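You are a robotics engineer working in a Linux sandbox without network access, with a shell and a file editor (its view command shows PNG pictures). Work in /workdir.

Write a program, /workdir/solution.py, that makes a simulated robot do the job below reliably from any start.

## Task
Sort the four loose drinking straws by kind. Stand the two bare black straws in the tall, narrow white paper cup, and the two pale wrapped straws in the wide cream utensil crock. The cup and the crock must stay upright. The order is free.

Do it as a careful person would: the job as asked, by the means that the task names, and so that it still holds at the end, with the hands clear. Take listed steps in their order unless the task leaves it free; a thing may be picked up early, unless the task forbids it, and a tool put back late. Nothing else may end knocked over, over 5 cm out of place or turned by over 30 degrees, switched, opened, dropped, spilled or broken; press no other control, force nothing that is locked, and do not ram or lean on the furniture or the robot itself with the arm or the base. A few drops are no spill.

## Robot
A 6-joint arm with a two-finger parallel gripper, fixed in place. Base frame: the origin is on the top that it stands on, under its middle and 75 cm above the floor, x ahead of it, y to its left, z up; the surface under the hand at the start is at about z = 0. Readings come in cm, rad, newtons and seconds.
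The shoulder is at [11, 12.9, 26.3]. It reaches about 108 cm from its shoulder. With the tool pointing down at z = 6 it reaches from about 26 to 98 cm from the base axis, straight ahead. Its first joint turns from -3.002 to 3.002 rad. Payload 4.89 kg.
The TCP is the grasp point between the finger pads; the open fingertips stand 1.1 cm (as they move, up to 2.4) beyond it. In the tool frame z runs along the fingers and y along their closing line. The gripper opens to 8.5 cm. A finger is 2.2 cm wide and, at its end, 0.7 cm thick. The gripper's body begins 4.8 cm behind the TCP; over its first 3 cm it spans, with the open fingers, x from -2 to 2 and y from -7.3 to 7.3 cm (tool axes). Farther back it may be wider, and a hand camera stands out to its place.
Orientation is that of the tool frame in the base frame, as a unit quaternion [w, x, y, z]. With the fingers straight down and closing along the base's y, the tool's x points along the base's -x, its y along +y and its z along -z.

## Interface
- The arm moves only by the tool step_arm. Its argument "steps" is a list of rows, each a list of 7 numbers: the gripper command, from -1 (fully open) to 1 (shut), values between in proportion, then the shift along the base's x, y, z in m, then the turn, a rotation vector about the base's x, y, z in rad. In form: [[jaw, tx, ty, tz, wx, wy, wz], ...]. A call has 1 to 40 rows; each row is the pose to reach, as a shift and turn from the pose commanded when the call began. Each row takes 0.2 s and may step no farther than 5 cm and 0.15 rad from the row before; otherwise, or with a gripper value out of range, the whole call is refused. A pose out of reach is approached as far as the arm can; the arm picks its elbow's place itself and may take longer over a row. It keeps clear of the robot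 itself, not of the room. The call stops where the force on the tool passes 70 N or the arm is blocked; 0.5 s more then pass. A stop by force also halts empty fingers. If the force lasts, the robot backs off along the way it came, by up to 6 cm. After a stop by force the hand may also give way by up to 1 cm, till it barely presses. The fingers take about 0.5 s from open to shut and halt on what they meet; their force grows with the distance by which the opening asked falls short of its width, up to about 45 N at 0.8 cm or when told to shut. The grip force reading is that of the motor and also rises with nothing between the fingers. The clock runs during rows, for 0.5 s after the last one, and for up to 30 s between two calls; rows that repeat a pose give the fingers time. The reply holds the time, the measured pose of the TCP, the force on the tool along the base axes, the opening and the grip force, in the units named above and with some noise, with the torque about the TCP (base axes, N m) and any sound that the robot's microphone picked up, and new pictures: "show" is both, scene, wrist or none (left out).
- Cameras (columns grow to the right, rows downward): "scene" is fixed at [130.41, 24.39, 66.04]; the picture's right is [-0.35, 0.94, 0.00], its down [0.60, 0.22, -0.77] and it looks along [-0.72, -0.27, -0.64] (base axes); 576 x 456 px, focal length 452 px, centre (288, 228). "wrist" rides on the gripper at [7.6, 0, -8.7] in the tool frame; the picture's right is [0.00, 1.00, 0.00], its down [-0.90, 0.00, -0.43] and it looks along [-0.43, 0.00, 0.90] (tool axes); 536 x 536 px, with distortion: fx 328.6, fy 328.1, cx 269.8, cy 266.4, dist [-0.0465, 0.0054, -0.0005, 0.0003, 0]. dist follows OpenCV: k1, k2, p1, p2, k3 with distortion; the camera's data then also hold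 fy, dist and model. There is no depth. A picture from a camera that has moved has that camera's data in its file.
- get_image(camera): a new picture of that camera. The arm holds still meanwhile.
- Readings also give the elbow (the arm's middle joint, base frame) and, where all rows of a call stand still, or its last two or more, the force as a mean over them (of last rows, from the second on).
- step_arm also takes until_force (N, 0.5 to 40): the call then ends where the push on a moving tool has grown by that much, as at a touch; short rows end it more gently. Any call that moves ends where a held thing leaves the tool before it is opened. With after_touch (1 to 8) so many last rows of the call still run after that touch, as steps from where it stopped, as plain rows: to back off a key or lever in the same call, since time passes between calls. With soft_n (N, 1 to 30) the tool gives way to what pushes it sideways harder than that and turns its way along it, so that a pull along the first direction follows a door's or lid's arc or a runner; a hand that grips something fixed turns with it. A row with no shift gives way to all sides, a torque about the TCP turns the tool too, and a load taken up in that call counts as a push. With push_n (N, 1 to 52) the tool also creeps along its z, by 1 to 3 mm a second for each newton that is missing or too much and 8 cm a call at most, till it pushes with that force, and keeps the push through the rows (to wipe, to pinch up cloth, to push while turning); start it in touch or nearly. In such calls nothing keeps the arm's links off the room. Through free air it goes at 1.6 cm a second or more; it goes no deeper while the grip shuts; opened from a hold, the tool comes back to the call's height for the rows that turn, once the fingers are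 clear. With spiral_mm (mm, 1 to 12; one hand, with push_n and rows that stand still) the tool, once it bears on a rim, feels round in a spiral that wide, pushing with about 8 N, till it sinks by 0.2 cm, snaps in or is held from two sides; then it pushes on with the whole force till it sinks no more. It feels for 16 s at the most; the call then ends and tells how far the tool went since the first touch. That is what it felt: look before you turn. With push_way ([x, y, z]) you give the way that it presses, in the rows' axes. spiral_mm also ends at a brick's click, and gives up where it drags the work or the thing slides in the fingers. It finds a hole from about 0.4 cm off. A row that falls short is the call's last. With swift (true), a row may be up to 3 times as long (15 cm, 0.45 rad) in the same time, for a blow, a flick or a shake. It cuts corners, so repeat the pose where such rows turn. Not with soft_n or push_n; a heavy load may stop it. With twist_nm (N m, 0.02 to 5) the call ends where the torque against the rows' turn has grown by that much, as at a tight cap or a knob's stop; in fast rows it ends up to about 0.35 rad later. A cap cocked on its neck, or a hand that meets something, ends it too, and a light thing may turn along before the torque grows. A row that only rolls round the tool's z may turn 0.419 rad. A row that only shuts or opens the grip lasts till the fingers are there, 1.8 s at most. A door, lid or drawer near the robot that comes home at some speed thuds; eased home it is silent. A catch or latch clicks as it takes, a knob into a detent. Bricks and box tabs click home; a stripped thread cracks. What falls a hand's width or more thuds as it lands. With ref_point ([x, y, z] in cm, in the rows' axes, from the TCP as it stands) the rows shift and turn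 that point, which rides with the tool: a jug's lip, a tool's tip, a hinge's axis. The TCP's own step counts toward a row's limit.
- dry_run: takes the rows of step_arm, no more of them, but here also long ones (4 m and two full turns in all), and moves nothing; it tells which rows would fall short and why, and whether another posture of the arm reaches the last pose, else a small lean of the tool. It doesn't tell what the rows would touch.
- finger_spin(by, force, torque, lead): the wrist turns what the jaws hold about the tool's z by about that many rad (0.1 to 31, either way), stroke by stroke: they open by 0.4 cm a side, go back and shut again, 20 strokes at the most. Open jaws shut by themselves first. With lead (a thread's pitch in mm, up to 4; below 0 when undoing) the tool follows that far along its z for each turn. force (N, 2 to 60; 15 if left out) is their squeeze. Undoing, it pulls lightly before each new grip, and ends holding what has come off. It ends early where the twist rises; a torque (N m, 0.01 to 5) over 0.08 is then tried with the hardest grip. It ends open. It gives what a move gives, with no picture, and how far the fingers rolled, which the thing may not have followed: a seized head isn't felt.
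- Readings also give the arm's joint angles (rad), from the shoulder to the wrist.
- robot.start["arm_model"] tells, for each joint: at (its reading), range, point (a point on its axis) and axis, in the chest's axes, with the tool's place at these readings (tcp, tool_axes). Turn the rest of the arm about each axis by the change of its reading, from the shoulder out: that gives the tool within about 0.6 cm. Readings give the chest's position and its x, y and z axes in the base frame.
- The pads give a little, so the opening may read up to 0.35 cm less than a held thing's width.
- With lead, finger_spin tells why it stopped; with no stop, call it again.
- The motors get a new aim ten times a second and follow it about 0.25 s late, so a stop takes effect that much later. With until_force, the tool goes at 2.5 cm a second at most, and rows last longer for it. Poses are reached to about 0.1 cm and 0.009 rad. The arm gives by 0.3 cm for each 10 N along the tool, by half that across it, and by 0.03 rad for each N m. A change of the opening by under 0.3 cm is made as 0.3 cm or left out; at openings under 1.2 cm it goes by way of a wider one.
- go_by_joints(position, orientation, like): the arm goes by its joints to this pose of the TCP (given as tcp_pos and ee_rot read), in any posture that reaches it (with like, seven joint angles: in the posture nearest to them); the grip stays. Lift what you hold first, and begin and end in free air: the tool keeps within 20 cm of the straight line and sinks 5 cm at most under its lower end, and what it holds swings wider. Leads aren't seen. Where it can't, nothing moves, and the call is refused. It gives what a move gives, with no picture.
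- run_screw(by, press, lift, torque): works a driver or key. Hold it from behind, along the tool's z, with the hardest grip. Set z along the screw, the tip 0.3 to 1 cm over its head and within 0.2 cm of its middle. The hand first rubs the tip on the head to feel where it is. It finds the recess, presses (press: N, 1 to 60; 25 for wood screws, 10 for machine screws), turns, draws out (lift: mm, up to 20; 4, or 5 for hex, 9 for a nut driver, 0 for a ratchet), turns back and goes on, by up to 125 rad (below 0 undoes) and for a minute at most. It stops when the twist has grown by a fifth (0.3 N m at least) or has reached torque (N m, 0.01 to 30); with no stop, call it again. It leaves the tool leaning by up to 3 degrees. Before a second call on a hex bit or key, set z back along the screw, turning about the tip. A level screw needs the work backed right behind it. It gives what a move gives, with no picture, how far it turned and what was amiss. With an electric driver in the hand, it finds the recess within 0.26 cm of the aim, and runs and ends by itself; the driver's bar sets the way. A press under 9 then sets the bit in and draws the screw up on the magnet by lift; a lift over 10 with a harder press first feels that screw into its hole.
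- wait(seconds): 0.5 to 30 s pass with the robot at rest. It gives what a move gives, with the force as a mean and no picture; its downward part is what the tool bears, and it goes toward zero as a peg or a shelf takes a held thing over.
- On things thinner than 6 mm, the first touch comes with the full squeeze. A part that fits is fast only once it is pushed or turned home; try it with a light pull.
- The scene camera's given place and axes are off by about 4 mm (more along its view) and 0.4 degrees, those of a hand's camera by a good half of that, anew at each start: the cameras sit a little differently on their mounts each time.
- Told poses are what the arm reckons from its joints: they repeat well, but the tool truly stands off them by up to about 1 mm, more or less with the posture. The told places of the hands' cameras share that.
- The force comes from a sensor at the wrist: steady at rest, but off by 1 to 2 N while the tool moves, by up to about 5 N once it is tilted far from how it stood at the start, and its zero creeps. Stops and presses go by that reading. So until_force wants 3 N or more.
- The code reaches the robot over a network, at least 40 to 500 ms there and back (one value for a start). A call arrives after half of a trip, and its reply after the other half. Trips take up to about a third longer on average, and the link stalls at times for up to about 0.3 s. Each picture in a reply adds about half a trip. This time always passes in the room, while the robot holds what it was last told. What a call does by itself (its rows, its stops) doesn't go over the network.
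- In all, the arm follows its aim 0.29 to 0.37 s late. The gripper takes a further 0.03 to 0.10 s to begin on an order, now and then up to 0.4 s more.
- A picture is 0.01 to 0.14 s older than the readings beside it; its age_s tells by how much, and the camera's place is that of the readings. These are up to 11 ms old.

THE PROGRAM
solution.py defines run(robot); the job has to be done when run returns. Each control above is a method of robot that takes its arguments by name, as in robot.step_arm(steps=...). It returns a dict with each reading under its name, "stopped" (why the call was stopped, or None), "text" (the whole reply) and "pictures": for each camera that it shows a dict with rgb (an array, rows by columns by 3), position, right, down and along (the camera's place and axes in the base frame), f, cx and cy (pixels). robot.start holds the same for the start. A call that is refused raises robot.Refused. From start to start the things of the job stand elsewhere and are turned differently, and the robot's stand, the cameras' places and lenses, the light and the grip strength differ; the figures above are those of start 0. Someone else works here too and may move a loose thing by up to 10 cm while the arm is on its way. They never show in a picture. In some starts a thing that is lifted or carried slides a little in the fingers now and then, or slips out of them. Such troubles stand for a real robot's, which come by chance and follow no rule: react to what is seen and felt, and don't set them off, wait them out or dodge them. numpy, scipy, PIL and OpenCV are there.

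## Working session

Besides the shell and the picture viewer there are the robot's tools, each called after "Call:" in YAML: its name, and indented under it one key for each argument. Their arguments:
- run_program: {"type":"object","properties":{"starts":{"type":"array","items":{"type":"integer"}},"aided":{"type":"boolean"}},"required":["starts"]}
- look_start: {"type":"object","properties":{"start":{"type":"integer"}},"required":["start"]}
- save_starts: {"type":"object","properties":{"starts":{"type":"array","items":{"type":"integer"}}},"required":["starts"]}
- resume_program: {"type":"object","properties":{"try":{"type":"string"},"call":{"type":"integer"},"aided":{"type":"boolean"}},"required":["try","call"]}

Start 0 reads:
time_s: 0.0
tcp_pos: [55.25, -4.66, 23.77]
ee_rot: [0.001, 0.0, 1.0, 0.0]
ft_force: [0.0, 0.0, 0.0]
torque: [0.0, 0.0, 0.0]
opening: 8.52
grip_force: 0.0
joint angles: [-0.368, 0.099, 0.0, 2.025, 2.126, 1.571, -0.37]
elbow: [10.21, -0.9, 68.6]
chest position: [0.01, -0.0, 26.31]
chest axes: [[1.0, 0.0, 0.0], [0.0, 1.0, 0.0], [0.0, 0.0, 1.0]]
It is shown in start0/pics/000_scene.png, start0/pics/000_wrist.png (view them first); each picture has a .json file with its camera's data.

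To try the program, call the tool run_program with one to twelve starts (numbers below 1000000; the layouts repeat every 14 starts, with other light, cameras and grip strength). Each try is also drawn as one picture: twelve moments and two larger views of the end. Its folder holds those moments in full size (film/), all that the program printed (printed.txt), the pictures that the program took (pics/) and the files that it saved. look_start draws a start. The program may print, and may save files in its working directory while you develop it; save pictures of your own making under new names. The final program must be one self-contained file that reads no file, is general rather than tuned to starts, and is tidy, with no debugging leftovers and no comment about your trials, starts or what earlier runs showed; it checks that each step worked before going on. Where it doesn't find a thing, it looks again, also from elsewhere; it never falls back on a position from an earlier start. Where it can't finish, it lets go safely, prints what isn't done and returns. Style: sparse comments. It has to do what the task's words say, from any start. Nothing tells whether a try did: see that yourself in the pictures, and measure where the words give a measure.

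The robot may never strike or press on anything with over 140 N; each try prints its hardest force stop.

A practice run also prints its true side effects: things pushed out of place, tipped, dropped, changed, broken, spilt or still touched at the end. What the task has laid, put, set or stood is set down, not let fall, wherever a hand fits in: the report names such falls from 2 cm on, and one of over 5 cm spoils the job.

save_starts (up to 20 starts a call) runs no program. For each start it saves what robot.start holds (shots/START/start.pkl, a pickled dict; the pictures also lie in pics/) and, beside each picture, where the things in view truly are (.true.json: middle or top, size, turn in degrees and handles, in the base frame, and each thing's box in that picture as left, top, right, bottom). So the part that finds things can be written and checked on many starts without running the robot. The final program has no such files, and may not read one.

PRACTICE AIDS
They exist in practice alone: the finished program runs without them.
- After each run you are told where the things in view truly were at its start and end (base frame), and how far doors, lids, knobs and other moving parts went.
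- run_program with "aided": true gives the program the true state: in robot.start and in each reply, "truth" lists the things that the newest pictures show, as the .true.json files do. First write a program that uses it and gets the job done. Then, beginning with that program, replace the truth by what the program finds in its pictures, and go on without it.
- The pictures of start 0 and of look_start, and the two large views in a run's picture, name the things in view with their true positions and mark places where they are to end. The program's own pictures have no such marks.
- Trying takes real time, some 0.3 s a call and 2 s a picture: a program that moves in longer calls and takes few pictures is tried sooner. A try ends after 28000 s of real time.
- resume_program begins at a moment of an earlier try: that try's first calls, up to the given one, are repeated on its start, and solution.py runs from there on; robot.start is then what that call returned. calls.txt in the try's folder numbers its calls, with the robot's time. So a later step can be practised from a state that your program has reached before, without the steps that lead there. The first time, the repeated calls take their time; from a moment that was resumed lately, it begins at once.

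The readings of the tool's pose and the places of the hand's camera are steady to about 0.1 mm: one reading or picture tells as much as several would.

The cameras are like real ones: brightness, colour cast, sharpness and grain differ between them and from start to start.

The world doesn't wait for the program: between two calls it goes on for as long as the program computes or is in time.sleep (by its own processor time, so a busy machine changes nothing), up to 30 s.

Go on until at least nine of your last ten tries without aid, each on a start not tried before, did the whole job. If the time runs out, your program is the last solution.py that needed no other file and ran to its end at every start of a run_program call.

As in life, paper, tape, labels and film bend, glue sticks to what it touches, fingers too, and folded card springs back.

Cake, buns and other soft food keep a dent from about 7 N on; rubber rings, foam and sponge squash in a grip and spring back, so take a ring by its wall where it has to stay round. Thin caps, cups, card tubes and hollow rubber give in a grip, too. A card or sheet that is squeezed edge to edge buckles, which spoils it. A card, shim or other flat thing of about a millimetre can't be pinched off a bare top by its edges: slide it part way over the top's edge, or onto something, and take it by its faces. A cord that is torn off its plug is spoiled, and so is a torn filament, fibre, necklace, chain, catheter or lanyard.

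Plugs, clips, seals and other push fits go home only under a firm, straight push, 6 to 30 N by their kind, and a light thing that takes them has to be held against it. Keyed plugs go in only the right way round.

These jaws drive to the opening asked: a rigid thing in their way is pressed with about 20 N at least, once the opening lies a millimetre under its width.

```bash
cd /workdir; ls -laR . | head -50; cat start0/pics/*.json; nproc; free -g; python3 -c "import cv2, scipy, numpy; print(cv2.__version__, scipy.__version__, numpy.__version__)"; pip list 2>/dev/null
```

```text
.:
total 16
drwxr-xr-x  4 agent agent 4096 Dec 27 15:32 .
drwxr-xr-x 22 root  root  4096 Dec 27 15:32 ..
drwxr-xr-x  2 agent agent 4096 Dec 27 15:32 pics
drwxr-xr-x  3 agent agent 4096 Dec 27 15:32 start0

./pics:
total 8
drwxr-xr-x 2 agent agent 4096 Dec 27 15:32 .
drwxr-xr-x 4 agent agent 4096 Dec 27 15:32 ..

./start0:
total 12
drwxr-xr-x 3 agent agent 4096 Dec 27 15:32 .
drwxr-xr-x 4 agent agent 4096 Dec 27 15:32 ..
drwxr-xr-x 2 agent agent 4096 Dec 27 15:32 pics

./start0/pics:
total 740
drwxr-xr-x 2 agent agent   4096 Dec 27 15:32 .
drwxr-xr-x 3 agent agent   4096 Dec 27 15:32 ..
-rw-r--r-- 1 agent agent    195 Jan  1  1970 000_scene.json
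-rw-r--r-- 1 agent agent 424623 Jan  1  1970 000_scene.png
-rw-r--r-- 1 agent agent    270 Jan  1  1970 000_wrist.json
-rw-r--r-- 1 agent agent 313513 Jan  1  1970 000_wrist.png
{"position": [130.41, 24.39, 66.04], "right": [-0.3492, 0.937, 0.0], "down": [0.6022, 0.2244, -0.7662], "along": [-0.7179, -0.2675, -0.6426], "f": 452.5, "cx": 288.0, "cy": 228.0, "age_s": 0.077}{"position": [47.68, -4.64, 32.43], "right": [0.0002, 1.0, -0.001], "down": [0.9019, 0.0003, 0.4321], "along": [0.4321, -0.001, -0.9019], "f": 328.6, "cx": 269.8, "cy": 266.4, "fy": 328.1, "dist": [-0.0465, 0.0054, -0.0005, 0.0003, 0], "model": "radial", "age_s": 0.038}2
               total        used        free      shared  buff/cache   available
Mem:               3           0           3           0           0           3
Swap:              0           0           0
4.12.0 1.16.1 2.3.5
```

View /workdir/start0/pics/000_scene.png

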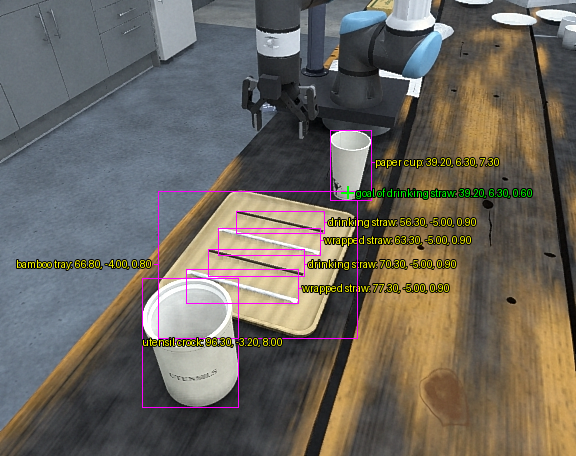

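View /workdir/start0/pics/000_wrist.png

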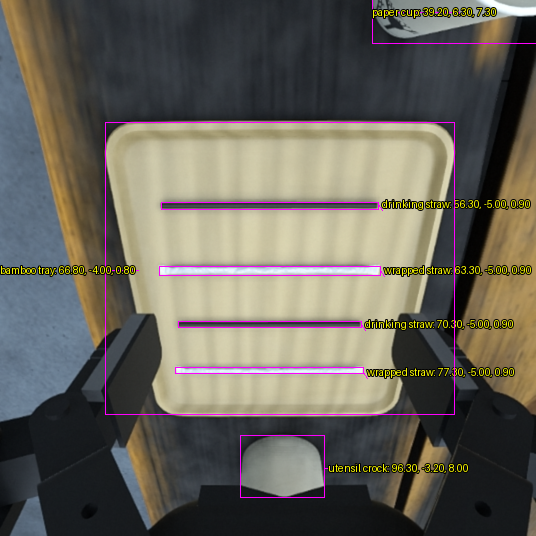

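Call:
save_starts:
  starts: [0,1,2,3,4,5,6,7,8,9,10,11,12,13,14,15,16,17,18,19]

```text
shots/0: start.pkl, pics/000_scene.true.json, pics/000_wrist.true.json
shots/1: start.pkl, pics/000_scene.true.json, pics/000_wrist.true.json
shots/2: start.pkl, pics/000_scene.true.json, pics/000_wrist.true.json
shots/3: start.pkl, pics/000_scene.true.json, pics/000_wrist.true.json
shots/4: start.pkl, pics/000_scene.true.json, pics/000_wrist.true.json
shots/5: start.pkl, pics/000_scene.true.json, pics/000_wrist.true.json
shots/6: start.pkl, pics/000_scene.true.json, pics/000_wrist.true.json
shots/7: start.pkl, pics/000_scene.true.json, pics/000_wrist.true.json
shots/8: start.pkl, pics/000_scene.true.json, pics/000_wrist.true.json
shots/9: start.pkl, pics/000_scene.true.json, pics/000_wrist.true.json
shots/10: start.pkl, pics/000_scene.true.json, pics/000_wrist.true.json
shots/11: start.pkl, pics/000_scene.true.json, pics/000_wrist.true.json
shots/12: start.pkl, pics/000_scene.true.json, pics/000_wrist.true.json
shots/13: start.pkl, pics/000_scene.true.json, pics/000_wrist.true.json
shots/14: start.pkl, pics/000_scene.true.json, pics/000_wrist.true.json
shots/15: start.pkl, pics/000_scene.true.json, pics/000_wrist.true.json
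shots/16: start.pkl, pics/000_scene.true.json, pics/000_wrist.true.json
shots/17: start.pkl, pics/000_scene.true.json, pics/000_wrist.true.json
shots/18: start.pkl, pics/000_scene.true.json, pics/000_wrist.true.json
shots/19: start.pkl, pics/000_scene.true.json, pics/000_wrist.true.json
```

```bash
cd /workdir; ls shots/0 shots/0/pics; cat shots/0/pics/000_scene.true.json; echo; python3 -c "
import pickle, numpy as np
s=pickle.load(open('shots/0/start.pkl','rb'))
for k,v in s.items():
    if k=='pictures':
        for c,p in v.items():
            print(c,{a:(b if a!='rgb' else b.shape) for a,b in p.items()})
    else: print(k,':',v)
"
```

```text
shots/0:
pics
start.pkl

shots/0/pics:
000_scene.json
000_scene.png
000_scene.true.json
000_wrist.json
000_wrist.png
000_wrist.true.json
{"time_s": 0.0, "things": [{"name": "drinking straw", "centre": [56.3, -5.0, 0.9], "size": [21.0, 0.6, 0.6], "yaw": 90.0, "tilt": 0, "foot_top_z": [0.6, 1.2], "box": [236, 211, 324, 233]}, {"name": "paper cup", "top": [39.2, 6.3, 0.6], "size": [4.2, 4.2], "yaw": 135.0}, {"name": "drinking straw", "centre": [70.3, -5.0, 0.9], "size": [21.0, 0.6, 0.6], "yaw": 90.0, "tilt": 0, "foot_top_z": [0.6, 1.2], "box": [208, 249, 304, 276]}, {"name": "wrapped straw", "centre": [63.3, -5.0, 0.9], "size": [23.5, 0.7, 0.7], "yaw": 90.0, "tilt": 0, "foot_top_z": [0.6, 1.3], "box": [218, 228, 320, 255]}, {"name": "wrapped straw", "centre": [77.3, -5.0, 0.9], "size": [23.5, 0.7, 0.7], "yaw": 90.0, "tilt": 0, "foot_top_z": [0.6, 1.3], "box": [186, 269, 298, 303]}, {"name": "paper cup", "centre": [39.2, 6.3, 7.3], "size": [8.9, 8.7, 14.6], "yaw": 135.0, "tilt": 0, "foot_top_z": [0.0, 14.6], "box": [330, 130, 371, 200]}, {"name": "bamboo tray", "centre": [66.8, -4.0, 0.8], "size": [36.2, 31.8, 1.6], "yaw": 0.0, "tilt":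 0, "foot_top_z": [0.0, 1.6], "box": [158, 191, 357, 338]}, {"name": "utensil crock", "centre": [96.3, -3.2, 8.0], "size": [12.5, 12.2, 16.0], "yaw": 115.0, "tilt": 0, "foot_top_z": [0.0, 16.0], "box": [142, 278, 238, 407]}]}
stopped : None
text : time_s: 0.0
tcp_pos: [55.25, -4.66, 23.77]
ee_rot: [0.001, 0.0, 1.0, 0.0]
ft_force: [0.0, 0.0, 0.0]
torque: [0.0, 0.0, 0.0]
opening: 8.52
grip_force: 0.0
joint angles: [-0.368, 0.099, 0.0, 2.025, 2.126, 1.571, -0.37]
elbow: [10.21, -0.9, 68.6]
chest position: [0.01, -0.0, 26.31]
chest axes: [[1.0, 0.0, 0.0], [0.0, 1.0, 0.0], [0.0, 0.0, 1.0]]
time_s : 0.0
tcp_pos : [55.25, -4.66, 23.77]
ee_rot : [0.001, 0.0, 1.0, 0.0]
ft_force : [0.0, 0.0, 0.0]
torque : [0.0, 0.0, 0.0]
opening : 8.52
grip_force : 0.0
joint angles : [-0.368, 0.099, 0.0, 2.025, 2.126, 1.571, -0.37]
elbow : [10.21, -0.9, 68.6]
chest position : [0.01, -0.0, 26.31]
chest axes : [[1.0, 0.0, 0.0], [0.0, 1.0, 0.0], [0.0, 0.0, 1.0]]
scene {'position': array([130.41,  24.39,  66.04]), 'right': array([-0.3492,  0.937 ,  0.    ]), 'down': array([ 0.6022,  0.2244, -0.7662]), 'along': array([-0.7179, -0.2675, -0.6426]), 'f': 452.5, 'cx': 288.0, 'cy': 228.0, 'age_s': 0.077, 'rgb': (456, 576, 3)}
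wrist {'position': array([47.68, -4.64, 32.43]), 'right': array([ 2.e-04,  1.e+00, -1.e-03]), 'down': array([9.019e-01, 3.000e-04, 4.321e-01]), 'along': array([ 0.4321, -0.001 , -0.9019]), 'f': 328.6, 'cx': 269.8, 'cy': 266.4, 'fy': 328.1, 'dist': array([-0.0465,  0.0054, -0.0005,  0.0003,  0.    ]), 'model': 'radial', 'age_s': 0.038, 'rgb': (536, 536, 3)}
arm_model : {'at': [-0.36914, 0.10001, 0.0, 2.02458, 2.12616, 1.5708, -0.37001], 'range': [[-2.96706, 2.96706], [-1.65806, 1.95477], [0.0, 0.0], [0.03491, 2.86234], [-1.15192, 4.76475], [-2.96706, 2.96706], [-3.05433, 3.05433]], 'point': [[6.0, 0.0, 0.0], [10.98, 12.87, 0.0], [10.98, 12.87, 0.0], [10.21, -0.88, 42.29], [41.3, -12.91, 21.68], [45.89, -1.06, 21.68], [55.23, -4.68, 11.69]], 'axis': [[0.0, 0.0, 1.0], [0.3608, 0.9326, 0.0], [0.0, 0.0, 0.0], [0.3608, 0.9326, 0.0], [-0.3608, -0.9326, 0.0], [-0.9326, 0.3608, -0.0015], [0.0014, -0.0005, -1.0]], 'slides': [False, False, False, False, False, False, False], 'tcp': [55.25, -4.68, -2.51], 'tool_axes': [[-1.0, -0.0008, -0.0014], [-0.0008, 1.0, -0.0005], [0.0014, -0.0005, -1.0]]}
```

```bash
cd /workdir; mkdir -p dev; cat > dev/mont.py <<'E'
import pickle, numpy as np, cv2, sys
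def mont(starts, cam, out, cols=3):
    ims=[]
    for i in starts:
        s=pickle.load(open(f'/workdir/shots/{i}/start.pkl','rb'))
        im=cv2.cvtColor(s['pictures'][cam]['rgb'],cv2.COLOR_RGB2BGR).copy()
        cv2.putText(im,str(i),(5,25),0,0.9,(0,255,255),2)
        ims.append(im)
    h=max(i.shape[0] for i in ims); w=max(i.shape[1] for i in ims)
    ims=[cv2.copyMakeBorder(i,0,h-i.shape[0],0,w-i.shape[1],0) for i in ims]
    while len(ims)%cols: ims.append(ims[0]*0)
    cv2.imwrite(out,np.vstack([np.hstack(ims[i:i+cols]) for i in range(0,len(ims),cols)]))
if __name__=='__main__':
    mont(range(0,9),'scene','dev/m_s0.png'); mont(range(9,18),'scene','dev/m_s1.png')
    mont(range(0,9),'wrist','dev/m_w0.png'); mont(range(9,18),'wrist','dev/m_w1.png')
E
python3 dev/mont.py
```

```text
(no output)
```

View /workdir/dev/m_s0.png

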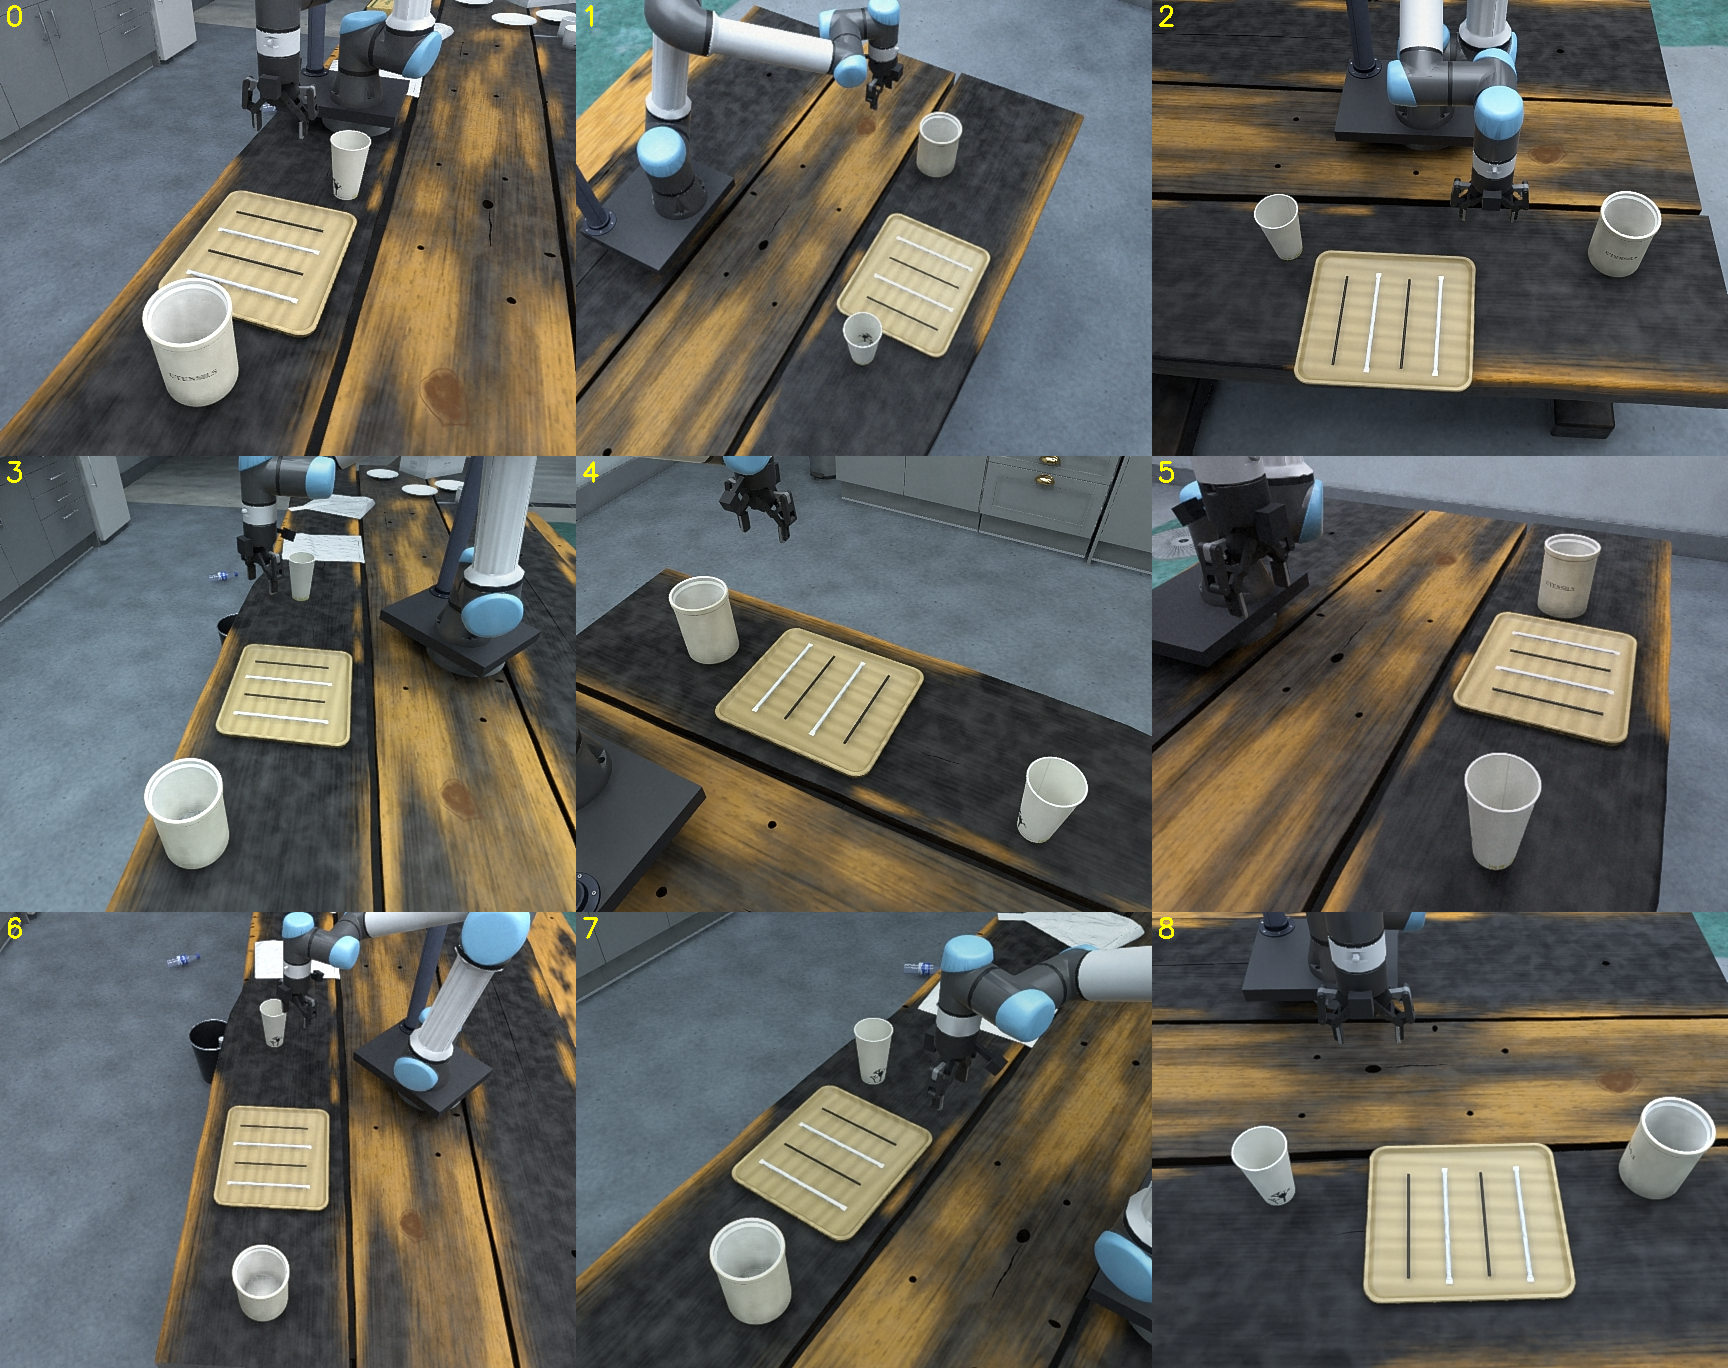

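View /workdir/dev/m_s1.png

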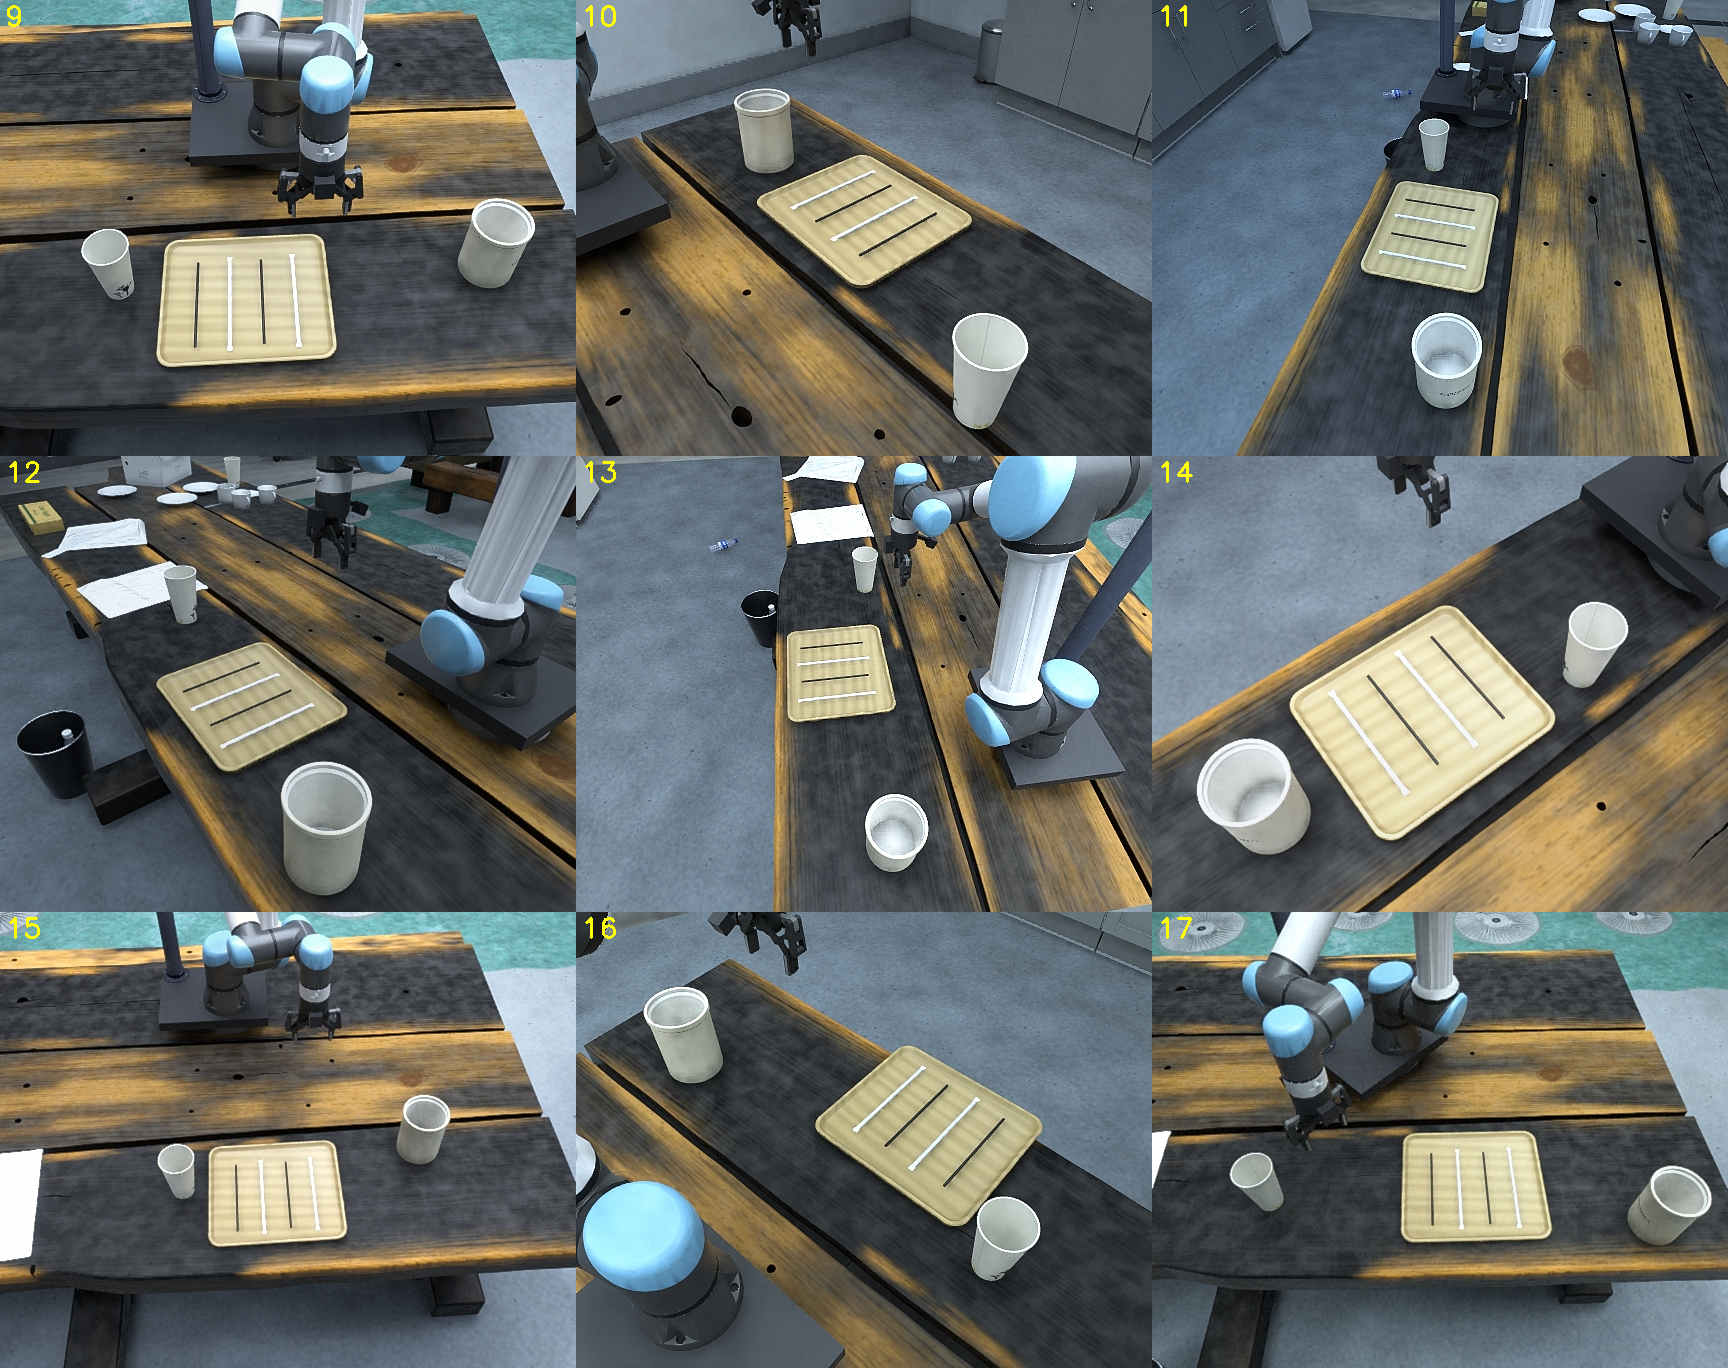

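View /workdir/dev/m_w0.png

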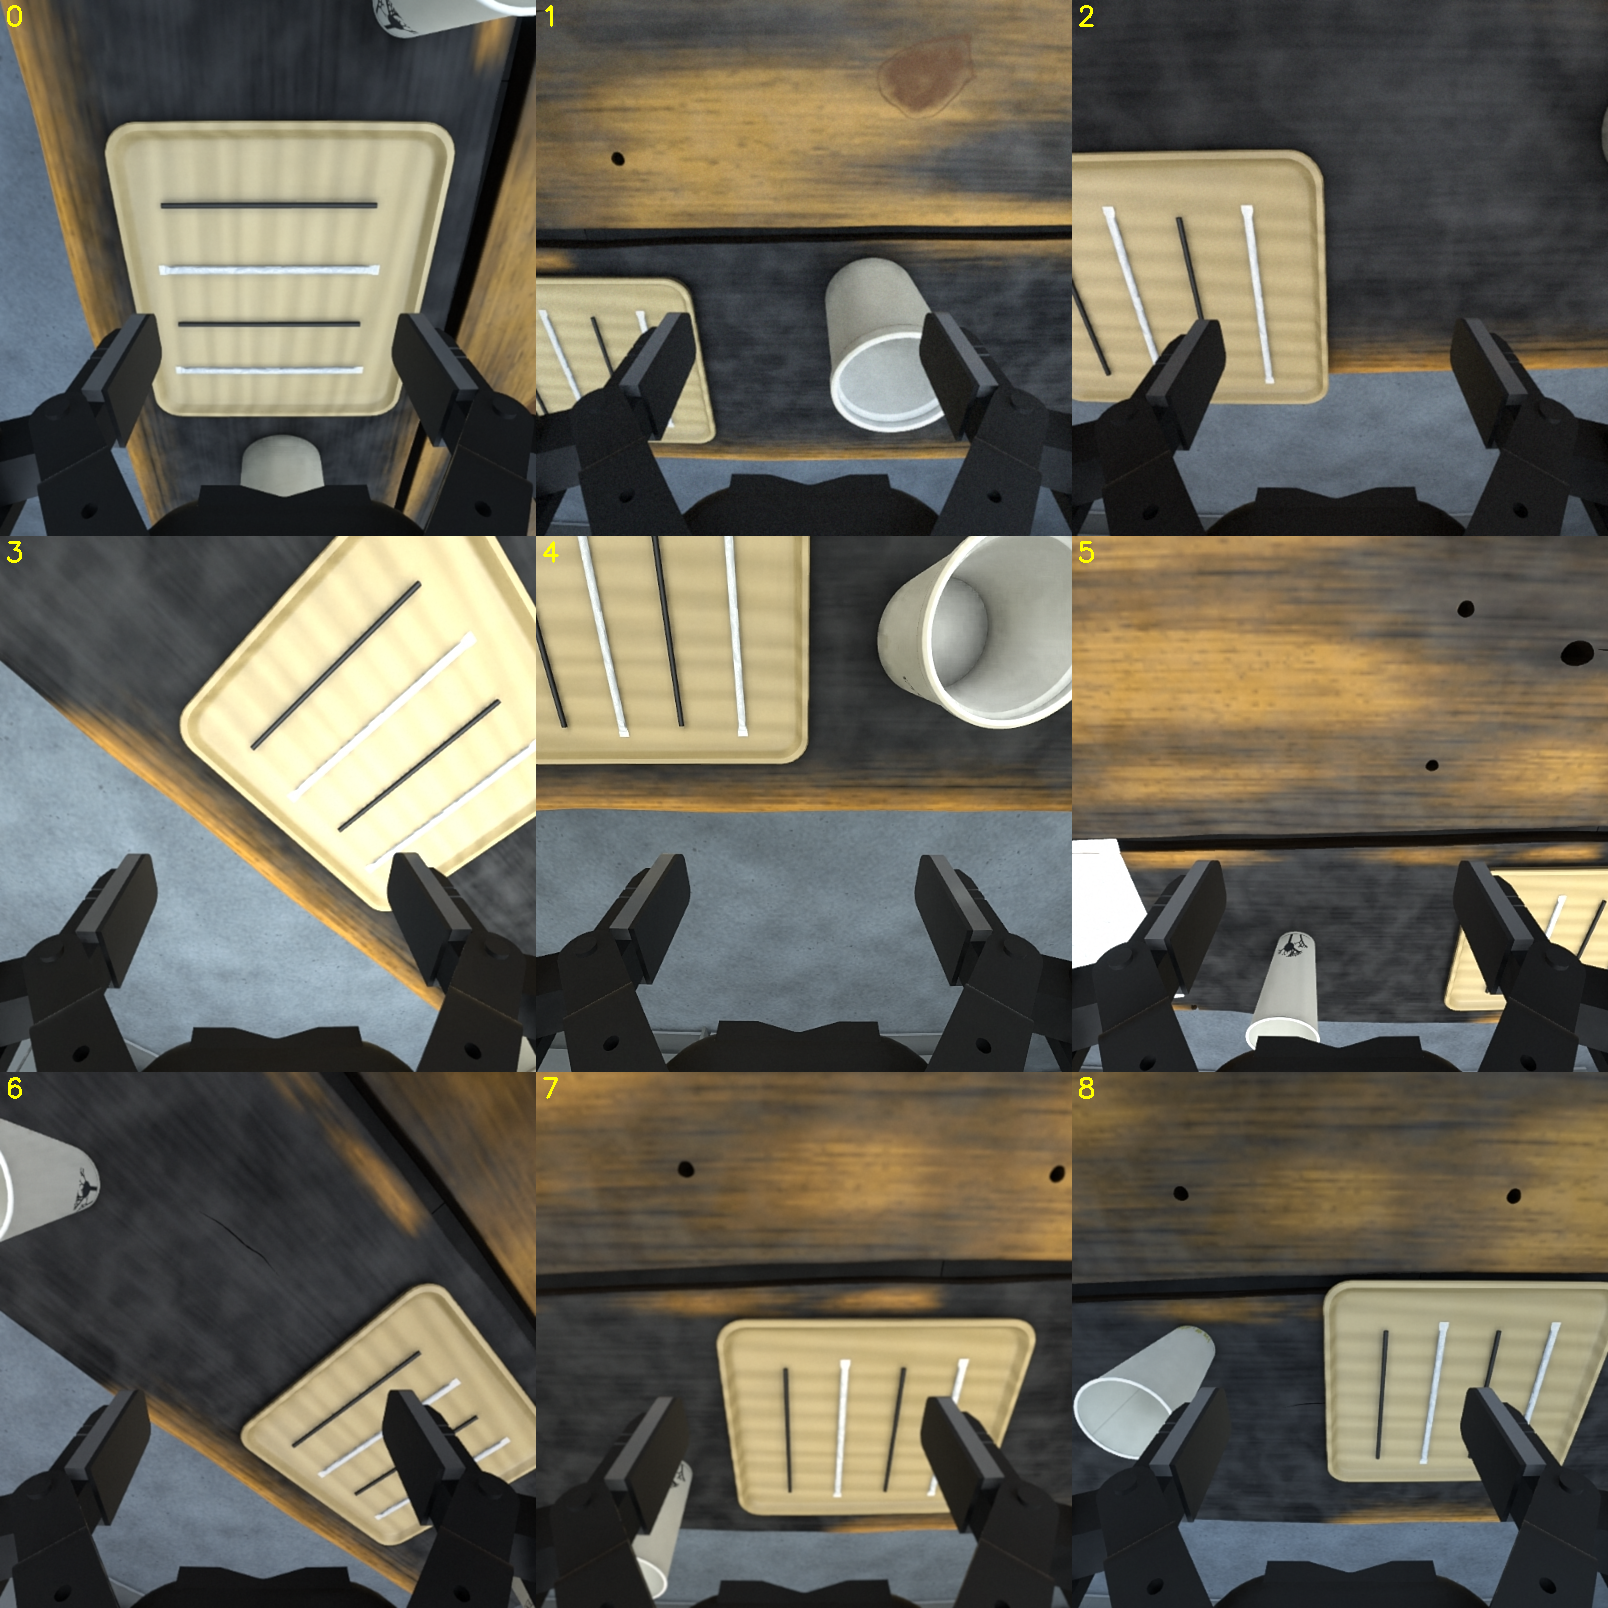

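```bash
cd /workdir; python3 -c "
import pickle, json, numpy as np
for i in range(20):
    s=pickle.load(open(f'shots/{i}/start.pkl','rb'))
    t=json.load(open(f'shots/{i}/pics/000_scene.true.json'))['things']
    p=s['pictures']['scene']
    print(i,s['tcp_pos'],s['ee_rot'],s['chest position'],'cam',p['position'],p['f'],p['rgb'].shape, s['pictures']['wrist']['f'])
    print('   ',' | '.join(f\"{x['name'].split()[0][:4]} {x['centre']} {int(x['yaw'])}\"+(f\" {x['size']}\" if i<3 or 'straw' not in x['name'] else '') for x in t if 'centre' in x))
"
```

```text
0 [55.25, -4.66, 23.77] [0.001, 0.0, 1.0, 0.0] [0.01, -0.0, 26.31] cam [130.41  24.39  66.04] 452.5 (456, 576, 3) 328.6
    drin [56.3, -5.0, 0.9] 90 [21.0, 0.6, 0.6] | drin [70.3, -5.0, 0.9] 90 [21.0, 0.6, 0.6] | wrap [63.3, -5.0, 0.9] 90 [23.5, 0.7, 0.7] | wrap [77.3, -5.0, 0.9] 90 [23.5, 0.7, 0.7] | pape [39.2, 6.3, 7.3] 135 [8.9, 8.7, 14.6] | bamb [66.8, -4.0, 0.8] 0 [36.2, 31.8, 1.6] | uten [96.3, -3.2, 8.0] 115 [12.5, 12.2, 16.0]
1 [46.13, 44.79, 29.36] [0.0, -0.001, 1.0, 0.0] [-0.01, -0.0, 26.27] cam [100.16 -68.6  151.7 ] 626.4 (456, 576, 3) 328.6
    drin [75.0, 1.1, 0.9] 180 [21.0, 0.6, 0.6] | drin [75.0, 15.1, 0.9] 180 [21.0, 0.6, 0.6] | wrap [75.0, 8.1, 0.9] 180 [23.5, 0.7, 0.7] | wrap [75.0, 22.1, 0.9] 180 [23.5, 0.7, 0.7] | uten [61.6, 53.3, 8.0] 169 [12.5, 12.2, 16.0]
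2 [48.35, 15.47, 23.72] [0.0, -0.001, 1.0, 0.0] [0.01, -0.0, 26.32] cam [120.9    9.88 121.02] 626.4 (456, 576, 3) 328.6
    drin [60.9, -14.5, 0.9] 180 [21.0, 0.6, 0.6] | drin [60.9, -0.5, 0.9] 180 [21.0, 0.6, 0.6] | wrap [60.9, -7.5, 0.9] 180 [23.5, 0.7, 0.7] | wrap [60.9, 6.5, 0.9] 180 [23.5, 0.7, 0.7] | bamb [59.9, -4.0, 0.8] 90 [36.2, 31.8, 1.6] | uten [40.9, 45.9, 8.0] 83 [12.5, 12.2, 16.0]
3 [50.46, -31.15, 25.67] [0.001, 0.0, 1.0, 0.0] [0.0, 0.0, 26.3] cam [101.28  46.    72.34] 409.0 (456, 576, 3) 328.6
    drin [45.2, -25.5, 0.9] 135 | drin [55.1, -15.6, 0.9] 135 | wrap [50.1, -20.6, 0.9] 135 | wrap [60.0, -10.7, 0.9] 135 | bamb [51.9, -17.4, 0.8] 45 [36.2, 31.8, 1.6] | pape [17.9, -55.8, 7.3] 75 [8.9, 8.7, 14.6]
4 [59.96, -6.6, 29.85] [0.0, 0.0, 1.0, 0.0] [-0.0, 0.0, 26.28] cam [-13.8  -66.75  83.81] 516.9 (456, 576, 3) 328.6
    drin [50.0, -34.8, 0.9] 180 | drin [50.0, -20.8, 0.9] 180 | wrap [50.0, -27.8, 0.9] 180 | wrap [50.0, -13.8, 0.9] 180 | uten [51.1, 6.9, 8.0] 70 [12.5, 12.2, 16.0] | bamb [49.0, -24.3, 0.8] 90 [36.2, 31.8, 1.6]
5 [37.91, -28.17, 29.59] [0.0, 0.0, 1.0, 0.0] [-0.01, 0.01, 26.31] cam [ 80.51 -74.51  60.84] 490.5 (456, 576, 3) 328.6
    drin [75.0, -2.0, 0.9] -180 | drin [75.0, 12.0, 0.9] -180 | wrap [75.0, 5.0, 0.9] -180 | wrap [75.0, 19.0, 0.9] -180 | pape [74.2, -35.4, 7.3] 2 [8.9, 8.7, 14.6]
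6 [31.7, -31.48, 27.22] [0.0, 0.0, 1.0, 0.0] [0.01, 0.02, 26.29] cam [110.92  54.06 119.5 ] 496.8 (456, 576, 3) 328.6
    drin [50.1, -20.7, 0.9] 135 | drin [60.0, -10.8, 0.9] 135 | wrap [55.0, -15.7, 0.9] 135 | wrap [64.9, -5.8, 0.9] 135 | pape [23.6, -51.2, 7.3] -116 [8.9, 8.7, 14.6] | bamb [56.8, -12.5, 0.8] 45 [36.2, 31.8, 1.6]
7 [52.14, -0.91, 26.0] [0.0, 0.0, 1.0, 0.0] [-0.01, -0.01, 26.3] cam [ 15.99  79.28 104.93] 619.3 (456, 576, 3) 328.6
    drin [75.0, -3.2, 0.9] 180 | drin [75.0, 10.8, 0.9] 180 | wrap [75.0, 3.8, 0.9] 180 | wrap [75.0, 17.8, 0.9] 180 | bamb [74.0, 7.3, 0.8] 90 [36.2, 31.8, 1.6] | pape [82.5, -20.5, 7.3] -28 [8.9, 8.7, 14.6]
8 [49.8, 10.23, 29.02] [0.0, 0.0, 1.0, 0.0] [0.01, 0.01, 26.3] cam [115.72  18.99  92.97] 553.8 (456, 576, 3) 328.6
    drin [69.4, 15.5, 0.9] -180 | drin [69.4, 29.5, 0.9] -180 | wrap [69.4, 22.5, 0.9] -180 | wrap [69.4, 36.5, 0.9] -180 | pape [61.6, -9.3, 7.3] -155 [8.9, 8.7, 14.6] | bamb [68.4, 26.0, 0.8] 90 [36.2, 31.8, 1.6]
9 [50.36, 5.24, 30.19] [0.0, 0.0, 1.0, 0.0] [0.0, 0.03, 26.3] cam [123.37  -4.54 114.33] 626.4 (456, 576, 3) 328.6
    drin [50.0, -19.7, 0.9] -180 | drin [50.0, -5.7, 0.9] -180 | wrap [50.0, -12.7, 0.9] -180 | wrap [50.0, 1.3, 0.9] -180 | bamb [49.0, -9.2, 0.8] 90 [36.2, 31.8, 1.6]
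10 [55.04, -8.14, 26.71] [0.0, 0.0, 1.0, 0.0] [-0.01, 0.0, 26.29] cam [  -8.75 -105.13   65.23] 524.9 (456, 576, 3) 328.6
    drin [50.0, -47.5, 0.9] -180 | drin [50.0, -33.5, 0.9] -180 | wrap [50.0, -40.5, 0.9] -180 | wrap [50.0, -26.5, 0.9] -180 | uten [46.1, -5.4, 8.0] 139 [12.5, 12.2, 16.0] | bamb [49.0, -37.0, 0.8] 90 [36.2, 31.8, 1.6]
11 [46.8, 6.75, 29.13] [0.001, 0.002, 1.0, 0.001] [-0.01, 0.02, 26.28] cam [136.64  12.81  80.43] 385.7 (456, 576, 3) 328.6
    drin [56.0, -5.0, 0.9] 90 | drin [70.0, -5.0, 0.9] 90 | wrap [63.0, -5.0, 0.9] 90 | wrap [77.0, -5.0, 0.9] 90 | pape [37.0, -11.1, 7.3] -67 [8.9, 8.7, 14.6] | bamb [66.5, -4.0, 0.8] 0 [36.2, 31.8, 1.6]
12 [18.34, -39.61, 26.41] [0.0, 0.0, 1.0, 0.001] [-0.01, -0.03, 26.3] cam [81.81 35.26 65.43] 446.1 (456, 576, 3) 328.6
    drin [45.0, -45.6, 0.9] 180 | drin [45.0, -31.6, 0.9] 180 | wrap [45.0, -38.6, 0.9] 180 | wrap [45.0, -24.6, 0.9] 180 | bamb [44.0, -35.1, 0.8] 90 [36.2, 31.8, 1.6]
13 [30.8, -51.05, 22.56] [0.0, -0.001, 1.0, 0.0] [0.01, -0.0, 26.29] cam [54.22 38.31 90.44] 359.4 (456, 576, 3) 328.6
    drin [53.5, -44.5, 0.9] -180 | drin [53.5, -30.5, 0.9] -180 | wrap [53.5, -37.5, 0.9] -180 | wrap [53.5, -23.5, 0.9] -180 | pape [38.3, -74.1, 7.3] 120 [8.9, 8.7, 14.6] | bamb [52.5, -34.0, 0.8] 90 [36.2, 31.8, 1.6]
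14 [52.49, -24.08, 24.86] [0.0, 0.0, 1.0, 0.0] [0.0, 0.02, 26.29] cam [91.59 35.42 91.84] 596.7 (456, 576, 3) 328.6
    drin [56.3, -5.0, 0.9] 90 | drin [70.3, -5.0, 0.9] 90 | wrap [63.3, -5.0, 0.9] 90 | wrap [77.3, -5.0, 0.9] 90 | bamb [66.8, -4.0, 0.8] 0 [36.2, 31.8, 1.6] | pape [39.2, 6.3, 7.3] 135 [8.9, 8.7, 14.6]
15 [43.03, 24.01, 28.07] [0.001, -0.001, 1.0, 0.0] [0.0, 0.01, 26.29] cam [164.98   9.13 146.37] 626.4 (456, 576, 3) 328.6
    drin [75.0, 1.1, 0.9] 180 | drin [75.0, 15.1, 0.9] 180 | wrap [75.0, 8.1, 0.9] 180 | wrap [75.0, 22.1, 0.9] 180 | uten [61.6, 53.3, 8.0] 169 [12.5, 12.2, 16.0] | bamb [74.0, 11.6, 0.8] 90 [36.2, 31.8, 1.6]
16 [50.14, 25.21, 32.11] [0.0, 0.0, 1.0, 0.0] [-0.01, -0.0, 26.31] cam [  1.06 -36.23  85.5 ] 530.4 (456, 576, 3) 328.6
    drin [60.9, -14.5, 0.9] 180 | drin [60.9, -0.5, 0.9] 180 | wrap [60.9, -7.5, 0.9] 180 | wrap [60.9, 6.5, 0.9] 180 | uten [40.9, 45.9, 8.0] 83 [12.5, 12.2, 16.0] | bamb [59.9, -4.0, 0.8] 90 [36.2, 31.8, 1.6]
17 [29.43, -41.16, 25.31] [0.0, 0.0, 1.0, 0.0] [0.01, -0.01, 26.29] cam [ 85.18 -64.96 100.72] 444.6 (456, 576, 3) 328.6
    drin [45.2, -25.5, 0.9] 135 | drin [55.1, -15.6, 0.9] 135 | wrap [50.1, -20.6, 0.9] 135 | wrap [60.0, -10.7, 0.9] 135 | pape [17.9, -55.8, 7.3] 75 [8.9, 8.7, 14.6] | bamb [51.9, -17.4, 0.8] 45 [36.2, 31.8, 1.6]
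18 [39.17, -48.7, 30.64] [0.0, -0.001, 1.0, 0.0] [0.02, -0.01, 26.31] cam [120.74 -51.7  113.02] 626.4 (456, 576, 3) 328.6
    drin [50.0, -34.8, 0.9] -180 | drin [50.0, -20.8, 0.9] -180 | wrap [50.0, -27.8, 0.9] -180 | wrap [50.0, -13.8, 0.9] -180 | pape [39.1, -73.2, 7.3] -67 [8.9, 8.7, 14.6] | bamb [49.0, -24.3, 0.8] 90 [36.2, 31.8, 1.6]
19 [50.54, -14.15, 32.72] [-0.001, -0.001, 1.0, 0.001] [-0.01, 0.0, 26.31] cam [ 82.61 -56.82  83.54] 488.5 (456, 576, 3) 328.6
    drin [75.0, -2.0, 0.9] -180 | drin [75.0, 12.0, 0.9] -180 | wrap [75.0, 5.0, 0.9] -180 | wrap [75.0, 19.0, 0.9] -180 | pape [74.2, -35.4, 7.3] 2 [8.9, 8.7, 14.6]
```

Call:
save_starts:
  starts: [20,21,22,23,24,25,26,27,28,29,30,31,32,33,34,35,36,37,38,39]

```text
shots/20: start.pkl, pics/000_scene.true.json, pics/000_wrist.true.json
shots/21: start.pkl, pics/000_scene.true.json, pics/000_wrist.true.json
shots/22: start.pkl, pics/000_scene.true.json, pics/000_wrist.true.json
shots/23: start.pkl, pics/000_scene.true.json, pics/000_wrist.true.json
shots/24: start.pkl, pics/000_scene.true.json, pics/000_wrist.true.json
shots/25: start.pkl, pics/000_scene.true.json, pics/000_wrist.true.json
shots/26: start.pkl, pics/000_scene.true.json, pics/000_wrist.true.json
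shots/27: start.pkl, pics/000_scene.true.json, pics/000_wrist.true.json
shots/28: start.pkl, pics/000_scene.true.json, pics/000_wrist.true.json
shots/29: start.pkl, pics/000_scene.true.json, pics/000_wrist.true.json
shots/30: start.pkl, pics/000_scene.true.json, pics/000_wrist.true.json
shots/31: start.pkl, pics/000_scene.true.json, pics/000_wrist.true.json
shots/32: start.pkl, pics/000_scene.true.json, pics/000_wrist.true.json
shots/33: start.pkl, pics/000_scene.true.json, pics/000_wrist.true.json
shots/34: start.pkl, pics/000_scene.true.json, pics/000_wrist.true.json
shots/35: start.pkl, pics/000_scene.true.json, pics/000_wrist.true.json
shots/36: start.pkl, pics/000_scene.true.json, pics/000_wrist.true.json
shots/37: start.pkl, pics/000_scene.true.json, pics/000_wrist.true.json
shots/38: start.pkl, pics/000_scene.true.json, pics/000_wrist.true.json
shots/39: start.pkl, pics/000_scene.true.json, pics/000_wrist.true.json
```

Call:
save_starts:
  starts: [40,41,42,43,44,45,46,47,48,49,50,51,52,53,54,55,56,57,58,59]

```text
shots/40: start.pkl, pics/000_scene.true.json, pics/000_wrist.true.json
shots/41: start.pkl, pics/000_scene.true.json, pics/000_wrist.true.json
shots/42: start.pkl, pics/000_scene.true.json, pics/000_wrist.true.json
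shots/43: start.pkl, pics/000_scene.true.json, pics/000_wrist.true.json
shots/44: start.pkl, pics/000_scene.true.json, pics/000_wrist.true.json
shots/45: start.pkl, pics/000_scene.true.json, pics/000_wrist.true.json
shots/46: start.pkl, pics/000_scene.true.json, pics/000_wrist.true.json
shots/47: start.pkl, pics/000_scene.true.json, pics/000_wrist.true.json
shots/48: start.pkl, pics/000_scene.true.json, pics/000_wrist.true.json
shots/49: start.pkl, pics/000_scene.true.json, pics/000_wrist.true.json
shots/50: start.pkl, pics/000_scene.true.json, pics/000_wrist.true.json
shots/51: start.pkl, pics/000_scene.true.json, pics/000_wrist.true.json
shots/52: start.pkl, pics/000_scene.true.json, pics/000_wrist.true.json
shots/53: start.pkl, pics/000_scene.true.json, pics/000_wrist.true.json
shots/54: start.pkl, pics/000_scene.true.json, pics/000_wrist.true.json
shots/55: start.pkl, pics/000_scene.true.json, pics/000_wrist.true.json
shots/56: start.pkl, pics/000_scene.true.json, pics/000_wrist.true.json
shots/57: start.pkl, pics/000_scene.true.json, pics/000_wrist.true.json
shots/58: start.pkl, pics/000_scene.true.json, pics/000_wrist.true.json
shots/59: start.pkl, pics/000_scene.true.json, pics/000_wrist.true.json
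```

```bash
cd /workdir; cat > dev/truth.py <<'E'
import json, glob, pickle, numpy as np, os
def load(i): return pickle.load(open(f'/workdir/shots/{i}/start.pkl','rb'))
def all_starts(): return sorted(int(os.path.basename(p)) for p in glob.glob('/workdir/shots/*'))
def layouts():
    L={}
    for i in all_starts():
        for cam in ('scene','wrist'):
            for x in json.load(open(f'/workdir/shots/{i}/pics/000_{cam}.true.json'))['things']:
                if 'centre' in x:
                    L.setdefault(i%14,{}).setdefault(x['name'],{})[tuple(x['centre'])]=x
    return L
if __name__=='__main__':
    L=layouts()
    for k in sorted(L):
        print(k,' | '.join(f"{n}: "+' '.join(f"{c[:2]}@{int(x['yaw'])}" for c,x in v.items()) for n,v in L[k].items() if n!='wrapped straw'))
E
python3 dev/truth.py
```

```text
0 drinking straw: (56.3, -5.0)@90 (70.3, -5.0)@90 | paper cup: (39.2, 6.3)@135 | bamboo tray: (66.8, -4.0)@0 | utensil crock: (96.3, -3.2)@115
1 drinking straw: (75.0, 1.1)@180 (75.0, 15.1)@180 | utensil crock: (61.6, 53.3)@169 | bamboo tray: (74.0, 11.6)@90
2 drinking straw: (60.9, -14.5)@180 (60.9, -0.5)@180 | bamboo tray: (59.9, -4.0)@90 | utensil crock: (40.9, 45.9)@83 | paper cup: (43.3, -29.1)@70
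3 drinking straw: (45.2, -25.5)@135 (55.1, -15.6)@135 | bamboo tray: (51.9, -17.4)@45 | paper cup: (17.9, -55.8)@75 | utensil crock: (90.9, 4.9)@-43
4 drinking straw: (50.0, -34.8)@-180 (50.0, -20.8)@-180 | utensil crock: (51.1, 6.9)@70 | bamboo tray: (49.0, -24.3)@90 | paper cup: (39.1, -73.2)@-67
5 drinking straw: (75.0, -2.0)@-180 (75.0, 12.0)@-180 | paper cup: (74.2, -35.4)@2 | utensil crock: (71.6, 36.4)@-9 | bamboo tray: (74.0, 8.5)@90
6 drinking straw: (50.1, -20.7)@135 (60.0, -10.8)@135 (50.1, -20.6)@135 (60.0, -10.7)@135 | paper cup: (23.6, -51.2)@-116 | bamboo tray: (56.8, -12.5)@45 | utensil crock: (86.5, 17.7)@9
7 drinking straw: (75.0, -3.2)@-180 (75.0, 10.8)@-180 | bamboo tray: (74.0, 7.3)@90 | paper cup: (82.5, -20.5)@-28 | utensil crock: (65.3, 42.6)@77
8 drinking straw: (69.4, 15.5)@-180 (69.4, 29.5)@-180 | paper cup: (61.6, -9.3)@-155 | bamboo tray: (68.4, 26.0)@90 | utensil crock: (59.4, 62.8)@-18
9 drinking straw: (50.0, -19.7)@180 (50.0, -5.7)@180 | bamboo tray: (49.0, -9.2)@90 | paper cup: (44.6, -36.6)@-147 | utensil crock: (43.7, 44.2)@148
10 drinking straw: (50.0, -47.5)@-180 (50.0, -33.5)@-180 | utensil crock: (46.1, -5.4)@139 | bamboo tray: (49.0, -37.0)@90
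11 drinking straw: (56.0, -5.0)@90 (70.0, -5.0)@90 | paper cup: (37.0, -11.1)@-67 | bamboo tray: (66.5, -4.0)@0
12 drinking straw: (45.0, -45.6)@180 (45.0, -31.6)@180 | bamboo tray: (44.0, -35.1)@90 | utensil crock: (55.1, 5.9)@-47
13 drinking straw: (53.5, -44.5)@180 (53.5, -30.5)@180 | paper cup: (38.3, -74.1)@120 | bamboo tray: (52.5, -34.0)@90 | utensil crock: (44.8, 19.4)@28
```

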